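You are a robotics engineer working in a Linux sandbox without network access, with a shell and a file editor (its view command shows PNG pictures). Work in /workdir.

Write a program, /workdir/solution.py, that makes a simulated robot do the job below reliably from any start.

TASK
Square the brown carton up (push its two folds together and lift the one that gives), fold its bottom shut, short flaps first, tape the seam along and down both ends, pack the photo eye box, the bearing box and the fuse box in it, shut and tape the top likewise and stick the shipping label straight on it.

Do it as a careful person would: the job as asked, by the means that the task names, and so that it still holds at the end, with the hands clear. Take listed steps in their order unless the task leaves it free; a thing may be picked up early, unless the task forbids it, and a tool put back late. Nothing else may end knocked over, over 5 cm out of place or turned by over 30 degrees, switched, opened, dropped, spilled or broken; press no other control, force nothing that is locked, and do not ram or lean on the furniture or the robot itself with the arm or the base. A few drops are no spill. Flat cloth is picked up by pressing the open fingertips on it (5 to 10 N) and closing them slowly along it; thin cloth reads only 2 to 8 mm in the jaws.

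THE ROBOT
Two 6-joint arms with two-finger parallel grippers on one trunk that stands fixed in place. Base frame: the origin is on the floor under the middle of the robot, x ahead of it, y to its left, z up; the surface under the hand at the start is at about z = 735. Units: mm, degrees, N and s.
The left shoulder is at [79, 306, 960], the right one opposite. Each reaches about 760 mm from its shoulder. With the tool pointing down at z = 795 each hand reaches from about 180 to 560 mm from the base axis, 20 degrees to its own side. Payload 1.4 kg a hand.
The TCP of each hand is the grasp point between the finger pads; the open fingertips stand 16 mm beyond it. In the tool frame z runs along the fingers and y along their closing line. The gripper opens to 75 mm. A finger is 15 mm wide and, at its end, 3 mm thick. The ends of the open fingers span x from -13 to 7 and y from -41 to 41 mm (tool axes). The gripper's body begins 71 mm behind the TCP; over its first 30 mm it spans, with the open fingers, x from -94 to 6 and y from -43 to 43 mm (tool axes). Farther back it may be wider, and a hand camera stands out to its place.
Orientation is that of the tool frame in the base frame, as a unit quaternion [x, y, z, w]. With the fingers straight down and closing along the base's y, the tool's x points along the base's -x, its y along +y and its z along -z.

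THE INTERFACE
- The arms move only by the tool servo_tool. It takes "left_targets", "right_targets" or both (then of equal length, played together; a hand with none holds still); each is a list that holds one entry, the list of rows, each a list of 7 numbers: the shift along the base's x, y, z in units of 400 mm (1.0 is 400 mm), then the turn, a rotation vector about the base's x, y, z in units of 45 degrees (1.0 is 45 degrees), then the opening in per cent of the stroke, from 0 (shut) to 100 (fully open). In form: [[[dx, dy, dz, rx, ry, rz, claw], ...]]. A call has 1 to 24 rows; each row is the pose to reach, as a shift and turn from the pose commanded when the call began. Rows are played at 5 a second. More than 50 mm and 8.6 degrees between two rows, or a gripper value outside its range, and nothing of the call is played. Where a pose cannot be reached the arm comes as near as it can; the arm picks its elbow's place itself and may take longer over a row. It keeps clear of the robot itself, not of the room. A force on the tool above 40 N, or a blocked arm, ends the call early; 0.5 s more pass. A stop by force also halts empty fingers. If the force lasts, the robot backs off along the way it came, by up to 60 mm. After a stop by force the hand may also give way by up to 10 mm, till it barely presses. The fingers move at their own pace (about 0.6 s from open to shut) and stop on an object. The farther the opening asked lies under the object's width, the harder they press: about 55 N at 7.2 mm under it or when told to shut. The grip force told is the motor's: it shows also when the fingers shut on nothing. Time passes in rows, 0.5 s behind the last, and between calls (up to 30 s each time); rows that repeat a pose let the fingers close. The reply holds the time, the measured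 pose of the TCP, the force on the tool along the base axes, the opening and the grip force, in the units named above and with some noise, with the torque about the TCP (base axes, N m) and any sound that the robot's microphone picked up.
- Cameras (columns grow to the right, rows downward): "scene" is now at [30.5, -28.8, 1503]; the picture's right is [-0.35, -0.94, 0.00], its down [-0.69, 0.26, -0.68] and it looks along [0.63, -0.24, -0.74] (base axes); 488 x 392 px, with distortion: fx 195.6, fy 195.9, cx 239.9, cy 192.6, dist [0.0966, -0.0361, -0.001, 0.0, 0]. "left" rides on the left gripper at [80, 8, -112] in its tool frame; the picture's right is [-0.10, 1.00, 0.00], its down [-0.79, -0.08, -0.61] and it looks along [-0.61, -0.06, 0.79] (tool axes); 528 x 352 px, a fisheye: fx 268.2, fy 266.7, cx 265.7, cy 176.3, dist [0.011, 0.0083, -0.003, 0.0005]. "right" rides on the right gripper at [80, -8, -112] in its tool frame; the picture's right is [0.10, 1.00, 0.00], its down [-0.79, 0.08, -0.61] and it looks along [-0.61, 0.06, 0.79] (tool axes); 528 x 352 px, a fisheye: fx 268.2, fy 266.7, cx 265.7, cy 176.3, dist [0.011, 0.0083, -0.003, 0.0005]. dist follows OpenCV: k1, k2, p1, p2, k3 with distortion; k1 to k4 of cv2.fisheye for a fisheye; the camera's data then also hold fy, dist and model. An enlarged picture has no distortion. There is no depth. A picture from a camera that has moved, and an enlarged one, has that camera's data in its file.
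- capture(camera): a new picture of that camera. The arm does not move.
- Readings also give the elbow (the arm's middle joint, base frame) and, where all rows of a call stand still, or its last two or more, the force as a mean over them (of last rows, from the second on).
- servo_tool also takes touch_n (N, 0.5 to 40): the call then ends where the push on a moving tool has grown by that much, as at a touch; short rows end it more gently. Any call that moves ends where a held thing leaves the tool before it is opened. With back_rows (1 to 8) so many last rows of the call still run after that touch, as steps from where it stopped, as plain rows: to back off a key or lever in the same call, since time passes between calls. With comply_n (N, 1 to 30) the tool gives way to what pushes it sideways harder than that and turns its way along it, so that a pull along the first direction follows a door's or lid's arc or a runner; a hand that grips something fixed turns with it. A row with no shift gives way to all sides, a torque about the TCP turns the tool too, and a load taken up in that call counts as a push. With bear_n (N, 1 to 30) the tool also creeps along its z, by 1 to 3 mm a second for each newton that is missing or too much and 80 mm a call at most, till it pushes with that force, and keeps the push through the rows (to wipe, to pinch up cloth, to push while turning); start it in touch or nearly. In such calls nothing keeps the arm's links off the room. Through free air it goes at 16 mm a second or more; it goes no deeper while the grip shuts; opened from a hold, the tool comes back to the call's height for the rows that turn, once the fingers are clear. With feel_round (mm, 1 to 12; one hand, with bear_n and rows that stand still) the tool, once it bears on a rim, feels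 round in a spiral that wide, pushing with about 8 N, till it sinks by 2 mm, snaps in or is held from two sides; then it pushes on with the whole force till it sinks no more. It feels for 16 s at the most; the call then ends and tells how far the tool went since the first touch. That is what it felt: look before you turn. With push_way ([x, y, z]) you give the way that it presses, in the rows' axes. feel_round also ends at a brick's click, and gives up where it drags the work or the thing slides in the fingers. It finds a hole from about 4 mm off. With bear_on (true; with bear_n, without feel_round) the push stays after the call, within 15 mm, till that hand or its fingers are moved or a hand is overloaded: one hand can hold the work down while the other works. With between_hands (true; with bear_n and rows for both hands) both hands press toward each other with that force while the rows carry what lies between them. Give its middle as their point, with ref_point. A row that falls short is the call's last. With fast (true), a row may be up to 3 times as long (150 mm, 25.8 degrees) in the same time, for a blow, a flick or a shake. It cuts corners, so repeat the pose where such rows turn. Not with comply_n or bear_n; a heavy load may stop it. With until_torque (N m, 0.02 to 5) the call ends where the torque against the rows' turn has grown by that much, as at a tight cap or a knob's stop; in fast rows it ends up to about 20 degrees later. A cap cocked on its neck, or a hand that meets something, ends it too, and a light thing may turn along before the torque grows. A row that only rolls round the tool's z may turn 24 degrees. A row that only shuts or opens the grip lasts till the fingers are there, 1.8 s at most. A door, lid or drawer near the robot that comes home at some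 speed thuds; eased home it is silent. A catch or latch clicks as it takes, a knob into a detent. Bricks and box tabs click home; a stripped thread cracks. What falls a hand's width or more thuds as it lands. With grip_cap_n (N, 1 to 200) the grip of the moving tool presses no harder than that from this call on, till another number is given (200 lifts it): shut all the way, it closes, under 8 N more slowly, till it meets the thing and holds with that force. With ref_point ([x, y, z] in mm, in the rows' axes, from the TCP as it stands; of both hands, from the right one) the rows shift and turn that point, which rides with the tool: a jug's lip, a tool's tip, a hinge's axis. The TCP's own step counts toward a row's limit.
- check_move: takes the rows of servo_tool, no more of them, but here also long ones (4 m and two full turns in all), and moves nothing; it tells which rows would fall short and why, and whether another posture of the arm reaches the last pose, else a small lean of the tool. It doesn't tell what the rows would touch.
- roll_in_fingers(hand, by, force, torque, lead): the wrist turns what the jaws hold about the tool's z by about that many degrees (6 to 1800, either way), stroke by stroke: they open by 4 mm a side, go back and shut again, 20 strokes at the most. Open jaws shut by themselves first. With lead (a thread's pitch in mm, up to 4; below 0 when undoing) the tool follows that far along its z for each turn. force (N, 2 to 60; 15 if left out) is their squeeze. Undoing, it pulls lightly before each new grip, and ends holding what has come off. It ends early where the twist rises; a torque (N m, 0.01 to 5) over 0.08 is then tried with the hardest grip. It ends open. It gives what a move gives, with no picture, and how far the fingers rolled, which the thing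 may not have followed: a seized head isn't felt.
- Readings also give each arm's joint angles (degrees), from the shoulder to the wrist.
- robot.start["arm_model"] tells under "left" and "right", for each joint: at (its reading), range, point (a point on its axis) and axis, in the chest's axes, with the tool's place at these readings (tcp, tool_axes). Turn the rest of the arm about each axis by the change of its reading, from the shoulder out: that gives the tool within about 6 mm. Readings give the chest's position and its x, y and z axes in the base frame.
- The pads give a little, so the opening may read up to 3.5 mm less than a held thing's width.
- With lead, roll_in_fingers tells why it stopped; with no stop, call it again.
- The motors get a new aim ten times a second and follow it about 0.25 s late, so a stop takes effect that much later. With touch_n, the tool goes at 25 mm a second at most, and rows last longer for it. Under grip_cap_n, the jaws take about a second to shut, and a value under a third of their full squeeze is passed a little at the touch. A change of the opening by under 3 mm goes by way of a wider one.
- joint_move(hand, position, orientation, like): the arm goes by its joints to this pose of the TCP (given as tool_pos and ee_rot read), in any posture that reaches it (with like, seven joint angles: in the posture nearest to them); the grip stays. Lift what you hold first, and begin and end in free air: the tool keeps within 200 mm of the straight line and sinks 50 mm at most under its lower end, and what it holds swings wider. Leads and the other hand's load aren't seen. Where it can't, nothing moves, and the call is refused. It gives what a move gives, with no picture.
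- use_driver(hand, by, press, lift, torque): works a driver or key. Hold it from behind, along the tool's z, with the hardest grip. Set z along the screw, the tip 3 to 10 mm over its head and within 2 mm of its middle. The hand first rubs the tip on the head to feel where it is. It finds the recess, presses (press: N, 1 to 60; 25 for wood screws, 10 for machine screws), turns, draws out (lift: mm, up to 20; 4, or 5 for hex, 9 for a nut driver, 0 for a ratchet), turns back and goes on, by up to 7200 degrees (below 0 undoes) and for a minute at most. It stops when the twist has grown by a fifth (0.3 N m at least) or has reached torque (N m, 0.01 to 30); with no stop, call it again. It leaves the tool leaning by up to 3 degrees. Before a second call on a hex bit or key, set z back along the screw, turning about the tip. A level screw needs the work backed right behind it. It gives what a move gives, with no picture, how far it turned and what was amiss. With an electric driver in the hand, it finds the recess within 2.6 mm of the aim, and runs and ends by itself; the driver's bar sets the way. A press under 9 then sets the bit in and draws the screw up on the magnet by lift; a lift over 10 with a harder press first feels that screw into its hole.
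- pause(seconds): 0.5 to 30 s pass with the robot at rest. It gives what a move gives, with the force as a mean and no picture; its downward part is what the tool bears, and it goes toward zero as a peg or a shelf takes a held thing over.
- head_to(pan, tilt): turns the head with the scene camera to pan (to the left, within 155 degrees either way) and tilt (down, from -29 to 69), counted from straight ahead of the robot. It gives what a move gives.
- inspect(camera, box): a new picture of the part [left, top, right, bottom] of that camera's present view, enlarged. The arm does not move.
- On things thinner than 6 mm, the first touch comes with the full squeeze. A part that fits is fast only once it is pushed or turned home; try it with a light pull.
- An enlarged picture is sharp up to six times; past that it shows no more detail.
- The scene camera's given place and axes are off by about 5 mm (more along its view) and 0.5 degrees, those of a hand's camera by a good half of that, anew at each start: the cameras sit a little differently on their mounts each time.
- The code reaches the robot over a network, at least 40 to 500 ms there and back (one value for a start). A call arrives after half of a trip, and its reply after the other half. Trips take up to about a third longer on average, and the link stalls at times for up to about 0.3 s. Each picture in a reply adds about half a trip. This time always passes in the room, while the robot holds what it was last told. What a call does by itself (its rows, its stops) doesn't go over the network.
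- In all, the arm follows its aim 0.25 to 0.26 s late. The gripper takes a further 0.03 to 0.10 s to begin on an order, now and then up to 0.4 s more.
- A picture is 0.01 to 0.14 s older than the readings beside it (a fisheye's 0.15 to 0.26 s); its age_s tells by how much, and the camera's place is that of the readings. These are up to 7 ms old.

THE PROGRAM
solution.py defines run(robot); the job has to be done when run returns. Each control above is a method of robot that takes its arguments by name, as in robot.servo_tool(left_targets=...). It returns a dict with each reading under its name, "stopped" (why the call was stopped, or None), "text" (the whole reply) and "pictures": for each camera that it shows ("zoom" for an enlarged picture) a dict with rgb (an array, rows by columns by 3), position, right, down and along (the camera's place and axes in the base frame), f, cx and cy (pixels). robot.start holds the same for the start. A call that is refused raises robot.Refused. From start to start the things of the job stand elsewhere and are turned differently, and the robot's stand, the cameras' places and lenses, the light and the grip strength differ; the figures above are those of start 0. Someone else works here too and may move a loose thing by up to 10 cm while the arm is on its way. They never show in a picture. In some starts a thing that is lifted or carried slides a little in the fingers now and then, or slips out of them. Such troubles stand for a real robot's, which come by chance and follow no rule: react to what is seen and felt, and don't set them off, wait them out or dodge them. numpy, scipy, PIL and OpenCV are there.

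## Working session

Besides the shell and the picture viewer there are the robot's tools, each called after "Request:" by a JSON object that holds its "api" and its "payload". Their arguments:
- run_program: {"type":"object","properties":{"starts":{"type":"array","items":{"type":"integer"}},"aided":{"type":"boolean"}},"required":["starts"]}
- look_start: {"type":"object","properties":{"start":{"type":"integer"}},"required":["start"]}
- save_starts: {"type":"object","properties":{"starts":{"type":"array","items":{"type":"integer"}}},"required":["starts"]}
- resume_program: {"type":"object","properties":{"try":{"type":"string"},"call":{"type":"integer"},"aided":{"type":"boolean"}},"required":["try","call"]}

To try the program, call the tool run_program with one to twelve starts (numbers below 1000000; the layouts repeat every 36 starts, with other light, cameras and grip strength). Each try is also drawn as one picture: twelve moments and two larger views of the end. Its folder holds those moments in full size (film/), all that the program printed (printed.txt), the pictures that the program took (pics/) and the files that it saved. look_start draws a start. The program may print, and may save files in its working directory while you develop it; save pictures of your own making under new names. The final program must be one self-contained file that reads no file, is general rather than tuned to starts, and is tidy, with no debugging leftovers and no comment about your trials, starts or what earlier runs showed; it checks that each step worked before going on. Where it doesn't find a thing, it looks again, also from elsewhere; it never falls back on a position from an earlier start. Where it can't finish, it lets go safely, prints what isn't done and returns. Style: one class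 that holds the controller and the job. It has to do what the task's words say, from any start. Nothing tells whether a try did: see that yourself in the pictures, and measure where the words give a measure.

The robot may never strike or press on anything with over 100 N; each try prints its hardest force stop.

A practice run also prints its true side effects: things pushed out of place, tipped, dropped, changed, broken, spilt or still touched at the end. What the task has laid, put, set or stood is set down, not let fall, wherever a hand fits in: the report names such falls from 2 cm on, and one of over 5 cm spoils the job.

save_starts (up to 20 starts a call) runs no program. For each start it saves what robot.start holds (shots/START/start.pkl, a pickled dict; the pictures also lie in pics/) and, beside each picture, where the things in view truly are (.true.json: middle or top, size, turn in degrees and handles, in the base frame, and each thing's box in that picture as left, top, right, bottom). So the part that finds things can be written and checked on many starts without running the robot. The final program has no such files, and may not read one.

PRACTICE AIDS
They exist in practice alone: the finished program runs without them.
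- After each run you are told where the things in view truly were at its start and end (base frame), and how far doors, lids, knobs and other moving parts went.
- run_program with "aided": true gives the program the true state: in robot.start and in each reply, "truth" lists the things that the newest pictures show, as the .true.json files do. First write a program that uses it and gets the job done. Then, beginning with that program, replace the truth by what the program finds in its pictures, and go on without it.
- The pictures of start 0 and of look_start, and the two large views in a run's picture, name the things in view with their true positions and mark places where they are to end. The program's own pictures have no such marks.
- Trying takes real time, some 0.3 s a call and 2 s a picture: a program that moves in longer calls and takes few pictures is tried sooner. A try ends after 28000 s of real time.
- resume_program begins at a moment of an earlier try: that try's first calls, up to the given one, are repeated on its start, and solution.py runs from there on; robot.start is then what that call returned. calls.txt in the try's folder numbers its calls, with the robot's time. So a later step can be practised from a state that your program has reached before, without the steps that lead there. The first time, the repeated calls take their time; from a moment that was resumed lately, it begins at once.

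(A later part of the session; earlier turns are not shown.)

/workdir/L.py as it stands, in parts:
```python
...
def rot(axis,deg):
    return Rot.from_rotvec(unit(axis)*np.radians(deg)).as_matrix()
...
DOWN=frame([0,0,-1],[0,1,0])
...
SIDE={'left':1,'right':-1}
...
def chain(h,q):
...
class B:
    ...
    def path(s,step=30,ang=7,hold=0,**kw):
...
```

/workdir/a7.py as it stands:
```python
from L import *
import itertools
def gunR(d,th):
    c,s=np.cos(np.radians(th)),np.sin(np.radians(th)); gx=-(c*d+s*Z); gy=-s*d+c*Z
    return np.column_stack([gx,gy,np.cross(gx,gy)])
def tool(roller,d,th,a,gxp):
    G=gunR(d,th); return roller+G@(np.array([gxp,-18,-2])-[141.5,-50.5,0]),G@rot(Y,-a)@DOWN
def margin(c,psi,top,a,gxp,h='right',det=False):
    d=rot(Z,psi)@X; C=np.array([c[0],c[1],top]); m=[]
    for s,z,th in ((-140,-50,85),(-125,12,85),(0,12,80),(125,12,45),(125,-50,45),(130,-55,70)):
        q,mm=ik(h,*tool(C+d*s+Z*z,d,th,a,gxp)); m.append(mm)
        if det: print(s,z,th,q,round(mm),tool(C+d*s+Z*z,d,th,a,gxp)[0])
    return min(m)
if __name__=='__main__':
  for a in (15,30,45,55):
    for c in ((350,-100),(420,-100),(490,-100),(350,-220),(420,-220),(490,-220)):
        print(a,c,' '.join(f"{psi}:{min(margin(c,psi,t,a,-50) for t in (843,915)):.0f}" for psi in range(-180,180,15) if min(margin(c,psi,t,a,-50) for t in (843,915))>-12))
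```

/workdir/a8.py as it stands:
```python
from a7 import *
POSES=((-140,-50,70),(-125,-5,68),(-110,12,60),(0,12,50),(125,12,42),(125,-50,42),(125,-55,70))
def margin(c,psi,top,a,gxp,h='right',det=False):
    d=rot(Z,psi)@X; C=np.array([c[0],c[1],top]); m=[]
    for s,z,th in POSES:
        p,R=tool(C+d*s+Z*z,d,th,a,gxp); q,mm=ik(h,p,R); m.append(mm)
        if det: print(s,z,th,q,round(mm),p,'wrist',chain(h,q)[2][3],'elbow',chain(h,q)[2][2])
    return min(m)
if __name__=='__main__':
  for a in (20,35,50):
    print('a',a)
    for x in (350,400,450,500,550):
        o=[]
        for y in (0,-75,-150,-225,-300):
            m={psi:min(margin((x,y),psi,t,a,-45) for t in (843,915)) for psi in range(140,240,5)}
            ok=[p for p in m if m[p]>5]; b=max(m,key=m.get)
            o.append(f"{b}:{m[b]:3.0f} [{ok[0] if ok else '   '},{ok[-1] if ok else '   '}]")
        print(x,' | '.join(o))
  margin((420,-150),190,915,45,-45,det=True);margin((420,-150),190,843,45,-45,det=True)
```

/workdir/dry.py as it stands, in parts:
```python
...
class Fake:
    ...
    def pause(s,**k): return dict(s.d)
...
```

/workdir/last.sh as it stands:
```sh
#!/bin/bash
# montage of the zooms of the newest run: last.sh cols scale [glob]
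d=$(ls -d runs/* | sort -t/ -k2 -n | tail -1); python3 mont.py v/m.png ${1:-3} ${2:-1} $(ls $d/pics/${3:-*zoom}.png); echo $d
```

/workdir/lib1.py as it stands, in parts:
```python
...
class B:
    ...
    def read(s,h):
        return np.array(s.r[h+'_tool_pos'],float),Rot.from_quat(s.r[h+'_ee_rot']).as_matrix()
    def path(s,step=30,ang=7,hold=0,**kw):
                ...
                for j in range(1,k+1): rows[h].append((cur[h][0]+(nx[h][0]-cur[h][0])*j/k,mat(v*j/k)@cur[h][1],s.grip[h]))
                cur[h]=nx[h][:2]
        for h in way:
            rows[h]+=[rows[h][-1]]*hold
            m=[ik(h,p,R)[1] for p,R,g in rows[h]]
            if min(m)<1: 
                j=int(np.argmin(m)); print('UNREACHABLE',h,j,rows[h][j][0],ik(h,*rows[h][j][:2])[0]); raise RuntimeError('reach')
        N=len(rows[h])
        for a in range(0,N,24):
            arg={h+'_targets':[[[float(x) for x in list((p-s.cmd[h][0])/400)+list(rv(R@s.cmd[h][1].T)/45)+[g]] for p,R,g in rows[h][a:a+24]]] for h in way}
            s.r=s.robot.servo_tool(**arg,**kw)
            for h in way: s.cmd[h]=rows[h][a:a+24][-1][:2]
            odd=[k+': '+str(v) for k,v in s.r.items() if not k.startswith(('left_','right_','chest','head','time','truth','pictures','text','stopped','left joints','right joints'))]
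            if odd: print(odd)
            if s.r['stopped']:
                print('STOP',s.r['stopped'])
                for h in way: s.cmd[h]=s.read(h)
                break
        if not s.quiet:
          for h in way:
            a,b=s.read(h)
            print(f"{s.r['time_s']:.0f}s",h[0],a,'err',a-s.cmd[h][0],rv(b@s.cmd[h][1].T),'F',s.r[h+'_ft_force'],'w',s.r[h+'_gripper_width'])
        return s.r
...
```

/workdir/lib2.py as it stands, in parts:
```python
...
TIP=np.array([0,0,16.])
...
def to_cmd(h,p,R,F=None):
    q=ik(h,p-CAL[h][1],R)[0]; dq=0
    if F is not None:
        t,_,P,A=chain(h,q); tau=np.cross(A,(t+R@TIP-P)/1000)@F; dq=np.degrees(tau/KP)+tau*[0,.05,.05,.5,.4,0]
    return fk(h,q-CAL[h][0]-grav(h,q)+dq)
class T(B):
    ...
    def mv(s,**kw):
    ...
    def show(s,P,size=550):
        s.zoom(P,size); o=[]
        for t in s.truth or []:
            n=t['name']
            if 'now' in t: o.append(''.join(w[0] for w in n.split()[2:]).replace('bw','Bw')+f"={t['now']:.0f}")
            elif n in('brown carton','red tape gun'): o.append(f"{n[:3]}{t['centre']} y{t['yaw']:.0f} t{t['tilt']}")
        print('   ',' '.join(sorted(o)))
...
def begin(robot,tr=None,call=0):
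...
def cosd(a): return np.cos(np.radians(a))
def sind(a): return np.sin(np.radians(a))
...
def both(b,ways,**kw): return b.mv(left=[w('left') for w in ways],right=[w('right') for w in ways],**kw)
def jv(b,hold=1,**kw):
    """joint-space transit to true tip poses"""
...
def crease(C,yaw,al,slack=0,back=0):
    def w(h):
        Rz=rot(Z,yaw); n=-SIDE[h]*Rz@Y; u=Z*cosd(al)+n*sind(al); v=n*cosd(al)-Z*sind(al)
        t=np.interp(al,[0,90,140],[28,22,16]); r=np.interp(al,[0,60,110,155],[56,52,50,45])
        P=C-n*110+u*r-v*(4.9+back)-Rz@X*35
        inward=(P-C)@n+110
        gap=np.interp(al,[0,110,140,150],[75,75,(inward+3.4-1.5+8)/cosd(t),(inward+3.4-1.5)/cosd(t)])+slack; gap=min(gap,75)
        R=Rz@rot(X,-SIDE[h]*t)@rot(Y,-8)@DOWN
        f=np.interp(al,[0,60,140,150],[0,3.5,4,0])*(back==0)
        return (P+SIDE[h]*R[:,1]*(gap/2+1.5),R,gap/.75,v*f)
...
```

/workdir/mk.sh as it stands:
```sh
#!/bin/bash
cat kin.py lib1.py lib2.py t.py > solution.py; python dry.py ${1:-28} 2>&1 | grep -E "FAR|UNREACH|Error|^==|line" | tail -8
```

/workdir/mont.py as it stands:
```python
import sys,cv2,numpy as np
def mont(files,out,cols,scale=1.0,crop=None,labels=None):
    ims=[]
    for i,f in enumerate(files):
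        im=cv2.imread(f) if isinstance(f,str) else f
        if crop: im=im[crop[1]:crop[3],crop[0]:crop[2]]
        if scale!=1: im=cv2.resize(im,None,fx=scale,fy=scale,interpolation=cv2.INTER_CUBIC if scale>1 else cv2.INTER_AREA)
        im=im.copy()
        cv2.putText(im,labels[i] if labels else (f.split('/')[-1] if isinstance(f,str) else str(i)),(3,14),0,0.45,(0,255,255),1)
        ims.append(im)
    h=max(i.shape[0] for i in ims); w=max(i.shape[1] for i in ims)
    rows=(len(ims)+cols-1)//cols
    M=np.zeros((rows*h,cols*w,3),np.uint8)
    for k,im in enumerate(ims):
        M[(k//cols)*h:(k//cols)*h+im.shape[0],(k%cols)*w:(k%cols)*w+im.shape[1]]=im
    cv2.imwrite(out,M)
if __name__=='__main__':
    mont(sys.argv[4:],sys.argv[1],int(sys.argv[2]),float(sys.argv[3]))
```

View /workdir/v/m.png

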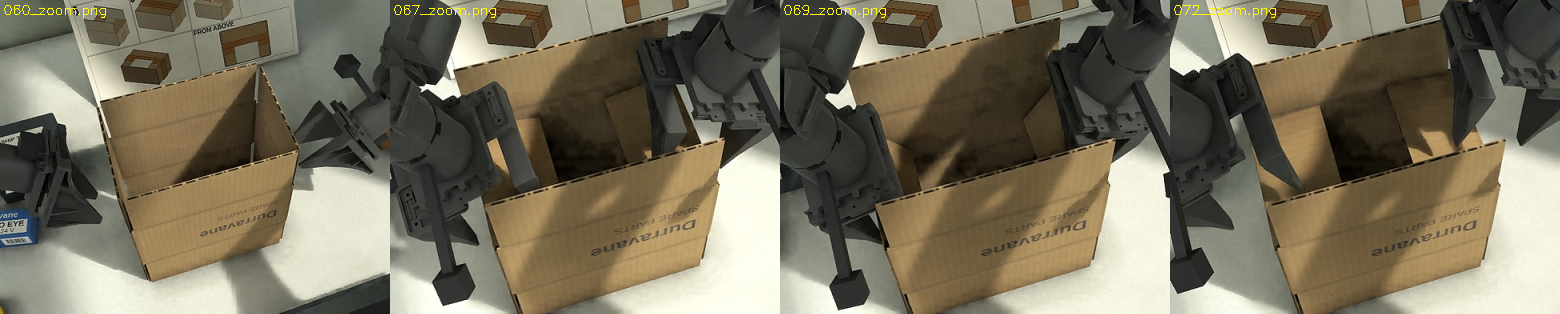

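```bash
cd /workdir && python - <<'E'
s=open('lib1.py').read()
s=s.replace("        for a in range(0,N,24):\n","        a=0\n        while a<N:\n")
s=s.replace("""                for h in way: s.cmd[h]=s.read(h)
                break
""","""                for h in way: s.cmd[h]=s.read(h)
                if 'left the tool' not in s.r['stopped']: break
                a+=max(1,int(s.r['stopped'].split('row ')[1].split()[0].strip(':,'))-1)
            else: a+=24
""")
open('lib1.py','w').write(s)
s=open('lib2.py').read()
s=s.replace("r=np.interp(al,[0,60,110,155],[56,52,50,45])","r=np.interp(al,[0,60,110,155],[56,52,52,50])")
open('lib2.py','w').write(s)
E
cat > t.py <<'E'
def run(robot):
    b=begin(robot,'023_start28',53)
    C=np.array([415.3,-122,908.5]); F=lambda *a,**k:crease(C,-2,*a,**k)
    both(b,[F(a) for a in (70,90,110,120,130,140,150,162)],hold=15,step=15); b.show(C,400)
    both(b,[F(a,back=5,slack=10) for a in (140,125,110,90,70,50)],hold=2,step=20); b.show(C,400); b.mark()
    R0=rot(Y,-18)@DOWN
    def G(a,z=965,g=40): return (C*[1,1,0]+rot(Z,a-1.7)@[-76.7,0,z],rot(Z,90+a-1.7)@R0,g)
    b.mv(left=([380,60,1000],),right=([380,-240,1020],))
    jv(b,left=([300,250,950],DOWN),right=G(0,1015))
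    b.mv(right=G(0),hold=1); b.mv(right=G(0,g=0),hold=3,grip_cap_n=25)
    b.mv(right=[G(a,g=0) for a in range(0,-89,-8)],hold=2,step=12)
    b.mv(right=G(-88),hold=2);b.mv(right=G(-88,1015),hold=1); b.show(C,450); b.mark()
    C=np.array([415,-121,912]); Rz=rot(Z,0)
    def F(al,off=4,t=38,r=55,f=0):
        def w(h):
            n=-SIDE[h]*Rz@Y; u=Z*cosd(al)+n*sind(al); v=n*cosd(al)-Z*sind(al)
            return (C-n*75+u*r-v*(3.4+off),Rz@rot(X,-SIDE[h]*t)@DOWN,0,v*f)
        return w
    b.mv(right=([400,-250,1015],),grip_cap_n=200)
    jv(b,left=F(0,50)('left'),right=F(0,50)('right'))
    both(b,[F(0,10)],hold=1)
    both(b,[F(a,f=min(4,a/10)) for a in range(0,41,10)],hold=2,step=10); b.show(C,400); b.mark()
    both(b,[F(a,f=6,r=50,off=2) for a in range(50,91,10)],hold=2,step=10); b.show(C,400)
    b.robot.pause(seconds=8); b.mark()
    both(b,[F(a,8) for a in range(75,10,-15)],hold=2,step=20); b.show(C,400); b.mark()
    b.end()
E
./mk.sh
```

```text
== call 59 
== call 68 
== call 73 
== call 76 
== call 78 
```

Request:
{"api": "resume_program", "payload": {"try": "023_start28", "call": 53, "aided": true}}

```text
start 28: the program ran to its end; ended at 126 s after 25 calls; force stops 0; side effects: none; picture: runs/024_start28/film.png
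truly, at the start (base frame, mm): brown carton middle [411.0, -125.0, 737.0], turned -90.0 degrees; photo eye box middle [493.0, 99.0, 754.0], turned -95.0 degrees; brown carton inside top [366.0, -125.0, 813.0], turned -90.0 degrees; bearing box middle [540.0, 239.0, 750.0], turned 59.0 degrees; fuse box middle [364.0, 247.0, 748.0], turned 115.0 degrees; shipping label middle [586.0, 125.0, 810.0], turned -90.0 degrees; brown carton left bottom flap middle [326.0, -90.0, 743.0], turned to 0.0 degrees (shut 90.0, open 0.0); brown carton front bottom flap middle [322.0, -125.0, 737.0], turned to 0.0 degrees (shut 90.0, open 0.0); brown carton left wall middle [411.0, -90.0, 743.0], turned to 2.0 degrees (shut 90.0, open 0.0); brown carton back bottom flap middle [322.0, -275.0, 746.0], turned to 0.0 degrees (shut 90.0, open 0.0); brown carton left top flap middle [496.0, -90.0, 743.0], turned to 0.0 degrees (shut 90.0, open 0.0); brown carton back wall middle [411.0, -275.0, 746.0], turned to 178.0 degrees (shut 90.0, open 0.0); brown carton front top flap middle [500.0, -125.0, 737.0], turned to 0.0 degrees (shut 90.0, open 0.0); brown carton back top flap middle [500.0, -275.0, 746.0], turned to 0.0 degrees (shut 90.0, open 0.0); label feeder middle [612.0, 125.0, 772.0], turned -90.0 degrees
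truly, at the end (base frame, mm): brown carton middle [414.0, -42.0, 861.0], turned -179.0 degrees; photo eye box middle [504.0, 191.0, 754.0], turned -104.0 degrees; brown carton inside top [415.0, -119.0, 906.0], turned -179.0 degrees; bearing box middle [546.0, 260.0, 750.0], turned 61.0 degrees; fuse box middle [364.0, 247.0, 748.0], turned 115.0 degrees; shipping label middle [586.0, 125.0, 810.0], turned -90.0 degrees; brown carton front bottom flap middle [415.0, -70.0, 938.0], turned to 46.6 degrees (shut 90.0, open 0.0); brown carton back bottom flap middle [410.0, -166.0, 937.0], turned to 50.3 degrees (shut 90.0, open 0.0); brown carton back wall middle [410.0, -196.0, 861.0], turned to 92.6 degrees (shut 90.0, open 0.0); brown carton left bottom flap middle [486.0, -116.0, 907.0], turned to 92.2 degrees (shut 90.0, open 0.0); brown carton right bottom flap middle [338.0, -121.0, 907.0], turned to 92.4 degrees (shut 90.0, open 0.0); brown carton left wall middle [524.0, -117.0, 861.0], turned to 87.4 degrees (shut 90.0, open 0.0); brown carton right wall middle [300.0, -120.0, 861.0], turned to 87.4 degrees (shut 90.0, open 0.0); brown carton front top flap middle [414.0, -43.0, 773.0], turned to 1.5 degrees (shut 90.0, open 0.0); brown carton back top flap middle [410.0, -195.0, 773.0], turned to 0.0 degrees (shut 90.0, open 0.0); brown carton left top flap middle [524.0, -117.0, 777.0], turned to -0.0 degrees (shut 90.0, open 0.0)
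truly, parts that move: brown carton left bottom flap turns from 90 (shut) to 0 (open) degrees: 0 at the start, 0 to 155.1 on the way, 92.2 at the end; brown carton front bottom flap turns from 90 (shut) to 0 (open) degrees: 0 at the start, -0.3 to 80.7 on the way, 46.6 at the end; brown carton left wall turns from 90 (shut) to 0 (open) degrees: 2 at the start, 2 to 88.4 on the way, 87.4 at the end; brown carton back bottom flap turns from 90 (shut) to 0 (open) degrees: 0 at the start, 0 to 86.5 on the way, 50.3 at the end; brown carton left top flap turns from 90 (shut) to 0 (open) degrees: 0 at the start, 0 to 0 on the way, -0 at the end; brown carton back wall turns from 90 (shut) to 0 (open) degrees: 178 at the start, 91.6 to 178 on the way, 92.6 at the end; brown carton front top flap turns from 90 (shut) to 0 (open) degrees: 0 at the start, 0 to 1.7 on the way, 1.5 at the end; brown carton back top flap turns from 90 (shut) to 0 (open) degrees: 0 at the start, -0.3 to 1.1 on the way, 0 at the end
83s l [380.8 -17.2 863.5] e[-3.  1.  5.] F[ 1. -1.  3.] w23 r [ 375.9 -222.2  864.4] e[-1.  1.  6.] F[ 1. -1.  5.] w23
    Bw=92 bbf=0 bro[339.0, -117.0, 861.0] y-92 t90 fbf=0 ftf=0 lbf=155 ltf=-0 lw=88 rbf=155 rtf=-0 rw=88
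86s l [384.3 -10.3 930.4] e[ 0. -1. -3.] F[ 2. -1.  0.] w74 r [ 374.4 -231.   930.7] e[-2.  1. -3.] F[ 0.  0. -1.] w74
    Bw=92 bbf=0 bro[339.0, -117.0, 861.0] y-92 t90 fbf=0 ftf=0 lbf=92 ltf=-0 lw=88 rbf=92 rtf=-0 rw=88
== call 59 
87s l [378.1  59.3 995.6] e[-2. -1. -4.] F[-0. -0. -3.] w74 r [ 377.6 -239.7 1018.1] e[-2.  0. -2.] F[-6.  1. -4.] w74
92s r [ 338.6 -118.6  964.2] e[-0.  1. -1.] F[2. 1. 1.] w30
94s r [ 338.1 -119.6  964.2] e[-1.  0. -1.] F[-0. -1. -1.] w3
100s r [410.9 -45.4 964.6] e[-4. -0. -0.] F[-2. -1. -1.] w3
102s r [412.  -44.9 965.1] e[-3.  0.  0.] F[-2. -2. -1.] w30
103s r [ 413.5  -44.4 1014.5] e[-1.  1. -1.] F[-1. -3. -2.] w30
    Bw=93 bbf=0 bro[414.0, -44.0, 861.0] y-179 t90 fbf=-0 ftf=0 lbf=92 ltf=-0 lw=87 rbf=92 rtf=-0 rw=87
== call 68 
105s r [ 399.2 -250.7 1013.1] e[-1. -1. -2.] F[3. 0. 3.] w30
109s l [413.8 -32.6 968.6] e[-1.  0.  2.] F[-3.  2. -1.] w0 r [ 415.3 -209.5  965. ] e[ 0. -0. -2.] F[ 0. -0.  0.] w0
112s l [415.5 -63.4 961.1] e[ 0. 12.  2.] F[-1.  7.  4.] w0 r [ 416.1 -178.9  958.7] e[  1. -13.  -0.] F[-2. -7.  4.] w0
    Bw=93 bbf=20 bro[415.0, -43.0, 861.0] y-179 t90 btf=1 fbf=21 ftf=1 lbf=92 ltf=-0 lw=87 rbf=92 rw=87
== call 73 
115s l [416.1 -95.3 918.9] e[1. 1. 1.] F[-1.  1.  6.] w0 r [ 416.4 -147.5  916.4] e[ 1. -1. -1.] F[ 1. -1.  6.] w0
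    Bw=93 bbf=86 bro[415.0, -42.0, 861.0] y-179 t90 btf=-0 fbf=80 ftf=2 lbf=92 ltf=-0 lw=87 rbf=92 rw=87
== call 76 
126s l [415.7 -50.1 964.1] e[ 1. -1. -4.] F[ 2. -1.  0.] w0 r [ 414.1 -192.8  968.2] e[-1. -0.  0.] F[-1.  1.  0.] w0
    Bw=93 bbf=50 bro[414.0, -42.0, 861.0] y-179 t90 btf=0 fbf=47 ftf=2 lbf=92 ltf=-0 lw=87 rbf=92 rw=87
== call 78
```

```bash
cd /workdir && ./last.sh 4 0.65
```

```text
runs/024_start28
```

View /workdir/v/m.png

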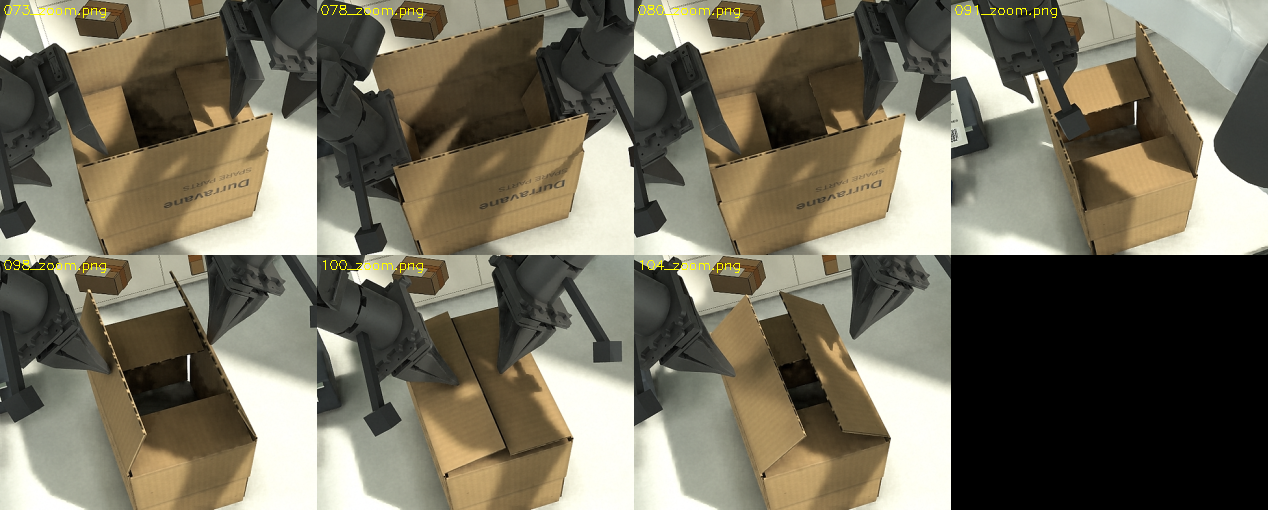

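```bash
cd /workdir
cat > a8b.py <<'E'
from a8 import *
for a in (35,45,52):
  for gx in (-45,-70):
    print('a',a,gx); margin((412,-119),181,915,a,gx,det=True)
E
python a8b.py | cut -c1-75
```

```text
a 35 -45
-140 -50 70 [ 3.  32.3 73.1 51.9 54.3 93.2] 25 [ 518.7 -115.1 1051.4] wrist
-125 -5 68 [ 3.1 26.1 73.1 56.1 54.2 93.3] 25 [ 497.2 -115.5 1095.1] wrist 
-110 12 60 [ 3.4 12.8 90.8 43.6 53.8 93.5] 25 [ 456.9 -116.2 1104.8] wrist 
0 12 50 [  5.  -22.4 129.5  28.9  52.3  95. ] 23 [ 317.  -118.7 1090.8] wri
125 12 42 [ 13.5 -67.8 149.2  41.5  45.  101.8] 16 [ 170.2 -121.2 1075.9] w
125 -50 42 [ 13.5 -75.  163.7  34.1  45.  101.8] 11 [ 170.2 -121.2 1013.9] 
125 -55 70 [  6.  -28.7 137.7  44.7  53.   97.8] 20 [ 253.7 -119.8 1046.4] 
a 35 -70
-140 -50 70 [ 3.  30.2 71.1 56.  54.3 93.3] 25 [ 510.2 -115.3 1074.9] wrist
-125 -5 68 [ 3.2 24.4 70.2 60.6 54.1 93.4] 25 [ 487.9 -115.7 1118.3] wrist 
-110 12 60 [ 3.5 10.1 89.1 47.9 53.7 93.6] 24 [ 444.4 -116.4 1126.4] wrist 
0 12 50 [  5.3 -26.3 127.4  34.6  52.1  95.3] 23 [ 300.9 -118.9 1109.9] wri
125 12 42 [ 17.9 -71.2 145.2  46.7  41.3 105. ] 13 [ 151.6 -121.5 1092.7] w
125 -50 42 [ 17.9 -80.5 159.8  41.4  41.3 105. ] 8 [ 151.6 -121.5 1030.7] w
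125 -55 70 [  6.2 -31.2 133.6  51.   52.9  98.2] 20 [ 245.2 -119.9 1069.9] 
a 45 -45
-140 -50 70 [ 4.7 30.  71.1 55.6 43.6 94.8] 23 [ 518.7 -115.1 1051.4] wrist
-125 -5 68 [ 4.9 24.2 70.1 60.1 43.4 95. ] 23 [ 497.2 -115.5 1095.1] wrist 
-110 12 60 [ 5.5  9.9 89.  47.4 42.6 95.3] 23 [ 456.9 -116.2 1104.8] wrist 
0 12 50 [  8.8 -26.6 127.4  33.9  39.7  97.8] 20 [ 317.  -118.7 1090.8] wri
125 12 42 [ 30.9 -70.2 145.1  45.4  20.6 110.8] 7 [ 170.2 -121.2 1075.9] wr
125 -50 42 [ 30.9 -79.1 159.7  39.8  20.6 110.8] 7 [ 170.2 -121.2 1013.9] w
125 -55 70 [ 10.5 -31.4 133.4  49.8  41.1 101.9] 16 [ 253.7 -119.8 1046.4] 
a 45 -70
-140 -50 70 [ 4.8 28.2 68.3 60.  43.6 94.9] 23 [ 510.2 -115.3 1074.9] wrist
-125 -5 68 [ 5.  23.  66.5 64.9 43.4 95.2] 23 [ 487.9 -115.7 1118.3] wrist 
-110 12 60 [ 5.7  7.7 86.7 51.8 42.5 95.5] 23 [ 444.4 -116.4 1126.4] wrist 
0 12 50 [  9.5 -29.9 124.8  39.5  39.2  98.4] 20 [ 300.9 -118.9 1109.9] wri
125 12 42 [ 43.8 -71.8 140.9  49.6   9.3 117.4] 1 [ 151.6 -121.5 1092.7] wr
125 -50 42 [ 43.8 -82.  155.5  45.1   9.3 117.4] 1 [ 151.6 -121.5 1030.7] w
125 -55 70 [ 11.  -33.1 128.9  55.6  40.8 102.5] 15 [ 245.2 -119.9 1069.9] 
a 52 -45
-140 -50 70 [ 6.3 28.9 69.1 58.3 36.  96.2] 22 [ 518.7 -115.1 1051.4] wrist
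-125 -5 68 [ 6.7 23.5 67.5 63.2 35.7 96.5] 22 [ 497.2 -115.5 1095.1] wrist 
-110 12 60 [ 7.5  8.5 87.3 50.2 34.5 96.9] 21 [ 456.9 -116.2 1104.8] wrist 
0 12 50 [ 12.6 -28.5 125.4  37.3  30.1 100.3] 18 [ 317.  -118.7 1090.8] wri
125 12 42 [ 48.8 -68.8 141.8  48.8  -1.2 119.7] -2 [ 170.2 -121.2 1075.9] w
125 -50 42 [ 48.8 -77.7 156.5  43.   -1.2 119.7] -2 [ 170.2 -121.2 1013.9] 
125 -55 70 [ 14.9 -32.2 130.2  53.1  32.2 105.4] 13 [ 253.7 -119.8 1046.4] 
a 52 -70
-140 -50 70 [ 6.4 27.5 65.8 62.9 36.  96.3] 22 [ 510.2 -115.3 1074.9] wrist
-125 -5 68 [ 6.8 22.6 63.2 68.2 35.6 96.6] 20 [ 487.9 -115.7 1118.3] wrist 
-110 12 60 [ 7.8  6.6 84.5 54.7 34.4 97.1] 21 [ 444.4 -116.4 1126.4] wrist 
0 12 50 [ 13.6 -31.5 122.5  42.8  29.3 101.1] 17 [ 300.9 -118.9 1109.9] wri
125 12 42 [ 67.3 -68.1 136.9  54.7 -16.8 129.8] -12 [ 151.6 -121.5 1092.7] 
125 -50 42 [ 67.3 -77.6 151.8  49.2 -16.8 129.8] -12 [ 151.6 -121.5 1030.7]
125 -55 70 [ 15.6 -33.4 125.3  58.7  31.9 106.2] 12 [ 245.2 -119.9 1069.9] 
```

```bash
cd /workdir && python - <<'E'
s=open('lib2.py').read()
s=s.replace("t,_,P,A=chain(h,q); tau=np.cross(A,(t+R@TIP-P)/1000)@F;","t,_,P,A=chain(h,q); tau=sum(np.cross(A,(t+R@TIP+o-P)/1000)@f for o,f in (F if isinstance(F,tuple) else ((0,F),)));")
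s+='''
ROLLER=np.array([141.5,-50.5,0]); GRASP=np.array([-45,-18,-2.]); GT=rot(Y,-35)@DOWN; GTIP=GRASP+GT@TIP; GCOM=np.array([10,-3,-3.]); GW=5.
def gun_at(G,roller,F=(0,0,0),g=0,w=GW):
    tip=roller+G@(GTIP-ROLLER)
    return (tip,G@GT,g,((G@(GCOM-GTIP),Z*w),(roller-tip,np.array(F,float))))
def gunR(d,th):
    gx=-(cosd(th)*d+sind(th)*Z); gy=-sind(th)*d+cosd(th)*Z
    return np.column_stack([gx,gy,np.cross(gx,gy)])
def gun_now(b,d):
    p,R=b.tip('right'); G=R@GT.T
    return p+G@(ROLLER-GTIP),np.degrees(np.arctan2(-G[2,0],-G[:,0]@d)),np.degrees(np.arcsin(G[2,2]))
def gshow(b,P,d,size=450):
    b.show(P,size); r,th,ln=gun_now(b,d); s=f'    roller est {r} th{th:.0f} lean{ln:.0f}'
    for t in b.truth or []:
        if t['name']=='red tape gun':
            p,R=b.tip('right'); G=R@GT.T; o=p-G@GTIP
            s+=f" truth-est centre {np.array(t['centre'])-o} handle {np.array(t['handles'][0])-o-G@[-94,-18,0]}"
    print(s)
'''
open('lib2.py','w').write(s)
E
cat > t.py <<'E'
def run(robot):
    b=begin(robot,'024_start28',76)
    C=np.array([412,-119,915.4]); d=-rot(Z,1.5)@X
    RL=rot(Z,-48)@rot(Y,-40)@DOWN
    def H(y,z,f,x=-45,g=55): return (C+[x,y,z],RL,g,-Z*f)
    b.mv(left=[(C+[0,40,35],),(C+[-10,60,65],)])
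    b.mv(left=[H(25,65,0),H(17,50,0)],hold=1)
    b.mv(left=[H(10,35,3),H(4,20,6),H(0,8,9),H(0,0,14)],hold=2,step=8); b.show(C,400)
    b.mv(right=[(C+[0,-50,40],),(C+[0,-160,60],)]); b.show(C,400); b.mark()
    G=rot(Z,10); r=np.array([440,-536,764.])+G@ROLLER
    jv(b,right=gun_at(G,r+Z*110,g=70,w=0))
    b.mv(right=gun_at(G,r,g=70,w=0),step=15,hold=1)
    b.mv(right=gun_at(G,r,w=0),hold=4)
    b.mv(right=[gun_at(G,r+Z*5),gun_at(G,r+Z*150)],hold=1)
    jv(b,right=[gun_at(gunR(-rot(Z,-15)@X,50),np.array([540,-400,900.]))])
    b.mv(right=[gun_at(gunR(d,65),C-d*160+[0,-120,-10]),gun_at(gunR(d,70),C-d*150+[0,0,-45])],hold=2)
    gshow(b,C+[30,0,50],d,600); b.mark()
    b.end()
E
./mk.sh
```

```text
== call 83 
== call 90 
```

Request:
{"api": "resume_program", "payload": {"try": "024_start28", "call": 76, "aided": true}}

```text
start 28: the program ran to its end; ended at 152 s after 14 calls; force stops 0; side effects: spares carton back bottom is still touched; spares carton front bottom is still touched; tape gun is still touched; picture: runs/025_start28/film.png
truly, at the start (base frame, mm): brown carton middle [411.0, -125.0, 737.0], turned -90.0 degrees; photo eye box middle [493.0, 99.0, 754.0], turned -95.0 degrees; brown carton inside top [366.0, -125.0, 813.0], turned -90.0 degrees; bearing box middle [540.0, 239.0, 750.0], turned 59.0 degrees; fuse box middle [364.0, 247.0, 748.0], turned 115.0 degrees; shipping label middle [586.0, 125.0, 810.0], turned -90.0 degrees; brown carton left bottom flap middle [326.0, -90.0, 743.0], turned to 0.0 degrees (shut 90.0, open 0.0); brown carton front bottom flap middle [322.0, -125.0, 737.0], turned to 0.0 degrees (shut 90.0, open 0.0); brown carton left wall middle [411.0, -90.0, 743.0], turned to 2.0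 degrees (shut 90.0, open 0.0); brown carton back bottom flap middle [322.0, -275.0, 746.0], turned to 0.0 degrees (shut 90.0, open 0.0); brown carton left top flap middle [496.0, -90.0, 743.0], turned to 0.0 degrees (shut 90.0, open 0.0); brown carton back wall middle [411.0, -275.0, 746.0], turned to 178.0 degrees (shut 90.0, open 0.0); brown carton front top flap middle [500.0, -125.0, 737.0], turned to 0.0 degrees (shut 90.0, open 0.0); brown carton back top flap middle [500.0, -275.0, 746.0], turned to 0.0 degrees (shut 90.0, open 0.0); label feeder middle [612.0, 125.0, 772.0], turned -90.0 degrees
truly, at the end (base frame, mm): brown carton middle [414.0, -44.0, 861.0], turned -179.0 degrees; photo eye box middle [504.0, 191.0, 754.0], turned -104.0 degrees; brown carton inside top [416.0, -121.0, 906.0], turned -179.0 degrees; bearing box middle [546.0, 260.0, 750.0], turned 61.0 degrees; fuse box middle [364.0, 247.0, 748.0], turned 115.0 degrees; shipping label middle [586.0, 125.0, 810.0], turned -90.0 degrees; brown carton right bottom flap middle [339.0, -123.0, 907.0], turned to 92.4 degrees (shut 90.0, open 0.0); brown carton front bottom flap middle [415.0, -82.0, 912.0], turned to 90.4 degrees (shut 90.0, open 0.0); red tape gun middle [560.0, -111.0, 1023.0], turned 4.0 degrees; brown carton back bottom flap middle [410.0, -159.0, 912.0], turned to 90.4 degrees (shut 90.0, open 0.0); brown carton right wall middle [301.0, -122.0, 861.0], turned to 87.5 degrees (shut 90.0, open 0.0); brown carton back wall middle [410.0, -198.0, 861.0], turned to 92.5 degrees (shut 90.0, open 0.0); brown carton left bottom flap middle [486.0, -118.0, 907.0], turned to 92.1 degrees (shut 90.0, open 0.0); brown carton right top flap middle [301.0, -122.0, 776.0], turned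 to -0.0 degrees (shut 90.0, open 0.0); brown carton front top flap middle [414.0, -44.0, 773.0], turned to -0.1 degrees (shut 90.0, open 0.0); brown carton left wall middle [524.0, -119.0, 861.0], turned to 87.5 degrees (shut 90.0, open 0.0)
truly, parts that move: brown carton left bottom flap turns from 90 (shut) to 0 (open) degrees: 0 at the start, 0 to 155.1 on the way, 92.1 at the end; brown carton front bottom flap turns from 90 (shut) to 0 (open) degrees: 0 at the start, -0.3 to 90.4 on the way, 90.4 at the end; brown carton left wall turns from 90 (shut) to 0 (open) degrees: 2 at the start, 2 to 87.9 on the way, 87.5 at the end; brown carton back bottom flap turns from 90 (shut) to 0 (open) degrees: 0 at the start, 0 to 90.4 on the way, 90.4 at the end; brown carton left top flap turns from 90 (shut) to 0 (open) degrees: 0 at the start, 0 to 0 on the way, -0 at the end; brown carton back wall turns from 90 (shut) to 0 (open) degrees: 178 at the start, 92.1 to 178 on the way, 92.5 at the end; brown carton front top flap turns from 90 (shut) to 0 (open) degrees: 0 at the start, -0.1 to 1.7 on the way, -0.1 at the end; brown carton back top flap turns from 90 (shut) to 0 (open) degrees: 0 at the start, -0.3 to 1.4 on the way, 1.4 at the end
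125s l [403.8 -59.3 977.5] e[ 2. -0. -3.] F[-1. -0. -2.] w0
128s l [ 366.9 -101.1  968.7] e[-0.  1.  3.] F[ 1. -1.  1.] w42
133s l [ 360.3 -112.4  911.8] e[-7.  7. -4.] F[-0.  1. 16.] w42
    Bw=92 bbf=90 bro[414.0, -43.0, 861.0] y-179 t90 btf=1 fbf=90 ftf=1 lbf=92 ltf=-0 lw=88 rbf=92 rtf=-0 rw=88
136s r [ 410.2 -278.6  975.4] e[-2.  0.  0.] F[-7.  2. -3.] w0
    Bw=92 bbf=90 bro[414.0, -43.0, 861.0] y-179 t90 btf=1 fbf=90 ftf=0 lbf=92 ltf=-0 lw=88 rbf=92 rtf=-0 rw=88
== call 83 
140s r [ 407.9 -559.9  749.9] e[0. 0. 1.] F[0. 1. 1.] w53
142s r [ 407.9 -558.6  748.3] e[ 0.  1. -1.] F[0. 1. 0.] w22
145s r [ 410.9 -559.4  900.5] e[3. 1. 2.] F[-0.  1. -5.] w22
152s r [ 530.4  -98.6 1054. ] e[-1.  2.  6.] F[ 1. -1. -3.] w22
    Bw=92 bbf=90 bro[414.0, -44.0, 861.0] y-179 t90 fbf=90 ftf=-0 lbf=92 ltf=-0 lw=88 rbf=92 red[560.0, -111.0, 1023.0] y4 t91 rtf=-0 rw=88
    roller est [ 563.5 -108.9  876.5] th69 lean-1 truth-est centre [-0.5  1.1 -3.6] handle [ 0.7  1.6 -4.1]
== call 90
```

```bash
cd /workdir && d=$(ls -d runs/* | tail -1); python mont.py v/m.png 3 1 $(ls $d/pics/*zoom.png | tail -3); ls $d/film
```

```text
00_76s.png
01_82s.png
02_87s.png
03_94s.png
04_100s.png
05_105s.png
06_124s.png
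07_133s.png
08_133s.png
09_142s.png
10_152s.png
11_152s.png
```

View /workdir/v/m.png

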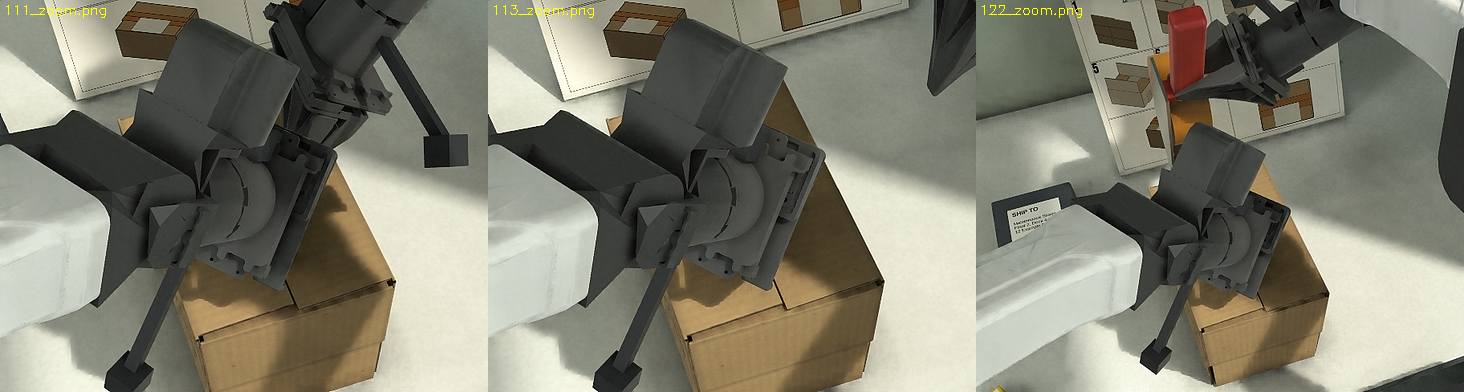

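```bash
cd /workdir
cat > t.py <<'E'
def run(robot):
    b=begin(robot,'025_start28',90)
    C=np.array([412.5,-123,912.]); d=-rot(Z,1.)@X
    def at(s,z,th,fs=0,fz=0): return gun_at(gunR(d,th),C+d*s+Z*(z+4),d*fs+Z*fz)
    def go(*w,hold=2,step=10):
        b.mv(right=[at(*a) for a in w],hold=hold,step=step); r,th,ln=gun_now(b,d)
        print(f'    s {(r-C)@d:.0f} z {r[2]-4-C[2]:.0f} lat {(r-C)@np.cross(Z,d):.0f} th {th:.0f} lean {ln:.0f}  M',b.r['right_moment'],'Fl',b.r['left_ft_force'],[v for k,v in b.r.items() if 'sound' in k or 'heard' in k])
    go((-135,-48,72))
    go((-125.4,-48,72,3))
    go((-125.4,-30,72,3,1))
    go((-125.4,-10,72,3,1))
    go((-125.4,3,72,3,1))
    go((-122,12,70,3,-2),(-113,15.4,70,2,-6))
    go((-90,15.4,70,1,-10))
    go((-65,15.4,70,1,-10)); gshow(b,C+[30,0,0],d,400); b.mark()
    b.mv(left=[(C+[-50,10,30],None,55),(C+[-70,150,60],)],hold=1); gshow(b,C+[30,0,0],d,400); b.mark()
    b.end()
E
./mk.sh
```

```text
== call 100 
== call 102 
```

Request:
{"api": "resume_program", "payload": {"try": "025_start28", "call": 90, "aided": true}}

```text
start 28: the program ran to its end; ended at 168 s after 12 calls; force stops 0; side effects: tape gun is still touched; picture: runs/026_start28/film.png
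truly, at the start (base frame, mm): brown carton middle [411.0, -125.0, 737.0], turned -90.0 degrees; photo eye box middle [493.0, 99.0, 754.0], turned -95.0 degrees; brown carton inside top [366.0, -125.0, 813.0], turned -90.0 degrees; bearing box middle [540.0, 239.0, 750.0], turned 59.0 degrees; fuse box middle [364.0, 247.0, 748.0], turned 115.0 degrees; shipping label middle [586.0, 125.0, 810.0], turned -90.0 degrees; brown carton left bottom flap middle [326.0, -90.0, 743.0], turned to 0.0 degrees (shut 90.0, open 0.0); brown carton front bottom flap middle [322.0, -125.0, 737.0], turned to 0.0 degrees (shut 90.0, open 0.0); brown carton left wall middle [411.0, -90.0, 743.0], turned to 2.0 degrees (shut 90.0, open 0.0); brown carton back bottom flap middle [322.0, -275.0, 746.0], turned to 0.0 degrees (shut 90.0, open 0.0); brown carton left top flap middle [496.0, -90.0, 743.0], turned to 0.0 degrees (shut 90.0, open 0.0); brown carton back wall middle [411.0, -275.0, 746.0], turned to 178.0 degrees (shut 90.0, open 0.0); brown carton front top flap middle [500.0, -125.0, 737.0], turned to 0.0 degrees (shut 90.0, open 0.0); brown carton back top flap middle [500.0, -275.0, 746.0], turned to 0.0 degrees (shut 90.0, open 0.0); label feeder middle [612.0, 125.0, 772.0], turned -90.0 degrees
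truly, at the end (base frame, mm): brown carton middle [414.0, -43.0, 861.0], turned -179.0 degrees; photo eye box middle [504.0, 191.0, 754.0], turned -104.0 degrees; brown carton inside top [416.0, -119.0, 906.0], turned -179.0 degrees; fuse box middle [364.0, 247.0, 748.0], turned 115.0 degrees; shipping label middle [586.0, 125.0, 810.0], turned -90.0 degrees; red tape gun middle [474.0, -122.0, 1075.0], turned 1.0 degrees; brown carton front bottom flap middle [415.0, -81.0, 912.0], turned to 90.4 degrees (shut 90.0, open 0.0); brown carton right bottom flap middle [339.0, -122.0, 907.0], turned to 92.4 degrees (shut 90.0, open 0.0); brown carton right wall middle [300.0, -121.0, 861.0], turned to 87.5 degrees (shut 90.0, open 0.0); brown carton back bottom flap middle [410.0, -158.0, 912.0], turned to 90.4 degrees (shut 90.0, open 0.0); brown carton left bottom flap middle [486.0, -117.0, 907.0], turned to 92.1 degrees (shut 90.0, open 0.0); brown carton front top flap middle [414.0, -43.0, 773.0], turned to 0.9 degrees (shut 90.0, open 0.0); brown carton right top flap middle [300.0, -121.0, 777.0], turned to -0.0 degrees (shut 90.0, open 0.0); brown carton left wall middle [524.0, -118.0, 861.0], turned to 87.5 degrees (shut 90.0, open 0.0); brown carton back wall middle [410.0, -196.0, 861.0], turned to 92.5 degrees (shut 90.0, open 0.0); brown carton left top flap middle [524.0, -118.0, 776.0], turned to -0.0 degrees (shut 90.0, open 0.0)
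truly, parts that move: brown carton left bottom flap turns from 90 (shut) to 0 (open) degrees: 0 at the start, 0 to 92.2 on the way, 92.1 at the end; brown carton front bottom flap turns from 90 (shut) to 0 (open) degrees: 0 at the start, 0 to 90.4 on the way, 90.4 at the end; brown carton left wall turns from 90 (shut) to 0 (open) degrees: 2 at the start, 2 to 87.5 on the way, 87.5 at the end; brown carton back bottom flap turns from 90 (shut) to 0 (open) degrees: 0 at the start, 0 to 90.4 on the way, 90.4 at the end; brown carton left top flap turns from 90 (shut) to 0 (open) degrees: 0 at the start, 0 to 0 on the way, -0 at the end; brown carton back wall turns from 90 (shut) to 0 (open) degrees: 178 at the start, 92.5 to 178 on the way, 92.5 at the end; brown carton front top flap turns from 90 (shut) to 0 (open) degrees: 0 at the start, -0.3 to 1.7 on the way, 0.9 at the end; brown carton back top flap turns from 90 (shut) to 0 (open) degrees: 0 at the start, -0.3 to 1.6 on the way, 0.4 at the end
153s r [ 523.6 -103.5 1049.3] e[0. 2. 3.] F[ 4. -0. -3.] w22
    s -137 z -45 lat -6 th 72 lean -1  M [-0.01, 0.18, -0.04] Fl [-0.2, 1.3, 16.5] []
155s r [ 514.5 -103.1 1050.1] e[1. 3. 3.] F[ 7.  0. -3.] w22
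    s -126 z -45 lat -7 th 72 lean -1  M [0.09, -0.44, -0.07] Fl [-1.1, 1.6, 16.0] []
156s r [ 512.9 -104.  1069. ] e[-1.  2.  4.] F[ 3.  0. -6.] w22
    s -124 z -26 lat -7 th 72 lean -1  M [0.04, -0.45, -0.1] Fl [-0.5, 0.8, 16.2] []
158s r [ 510.9 -104.7 1093.9] e[-3.  1.  9.] F[ 1.  0. -5.] w22
    s -123 z -1 lat -6 th 72 lean -1  M [-0.12, -0.42, -0.1] Fl [0.2, 1.1, 15.4] []
159s r [ 500.9 -103.3 1109.5] e[-13.   3.  12.] F[-1.  0. -4.] w22
    s -102 z 13 lat -11 th 75 lean -3  M [-0.2, -0.05, -0.07] Fl [-0.7, 1.1, 15.4] []
['heard: rip']
161s r [ 485.9 -104.3 1106.8] e[-9.  2. -2.] F[3. 0. 3.] w22
    s -86 z 11 lat -7 th 76 lean -2  M [-0.02, 0.05, 0.04] Fl [-0.6, 1.3, 15.6] ['rip']
163s r [ 468.4 -106.7 1103. ] e[-4.  0. -6.] F[-2.  2.  3.] w22
    s -77 z 8 lat -0 th 73 lean 0  M [0.09, -0.22, 0.02] Fl [-0.7, 1.1, 15.8] []
['heard: rip']
164s r [ 445.4 -107.4 1103.2] e[-2. -0. -6.] F[ 2. -1.  6.] w22
    s -55 z 8 lat 1 th 73 lean 0  M [0.08, -0.19, 0.02] Fl [-0.4, 1.6, 16.3] ['rip']
    Bw=92 bbf=90 bro[414.0, -44.0, 861.0] y-179 t90 btf=2 fbf=90 ftf=-0 lbf=92 rbf=92 red[474.0, -122.0, 1075.0] y1 t90 rtf=-0 rw=88
    roller est [ 467.4 -122.8  924.3] th73 lean0 truth-est centre [0.5 0.2 0.5] handle [1.7 0.6 0.2]
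== call 100 
167s l [342.7  26.9 970.8] e[ 0. -0. -1.] F[ 1. -1.  0.] w42
    Bw=92 bbf=90 bro[414.0, -43.0, 861.0] y-179 t90 fbf=90 ftf=1 lbf=92 lw=88 rbf=92 red[474.0, -122.0, 1075.0] y1 t90 rtf=-0 rw=88
    roller est [ 466.5 -122.5  924.3] th73 lean0 truth-est centre [1.  0.1 0.6] handle [ 0.9 -0.5  0.1]
== call 102
```

```bash
cd /workdir && d=$(ls -d runs/* | tail -1); python mont.py v/m.png 3 1.3 $(ls $d/pics/*zoom.png | tail -2)
```

```text
(no output)
```

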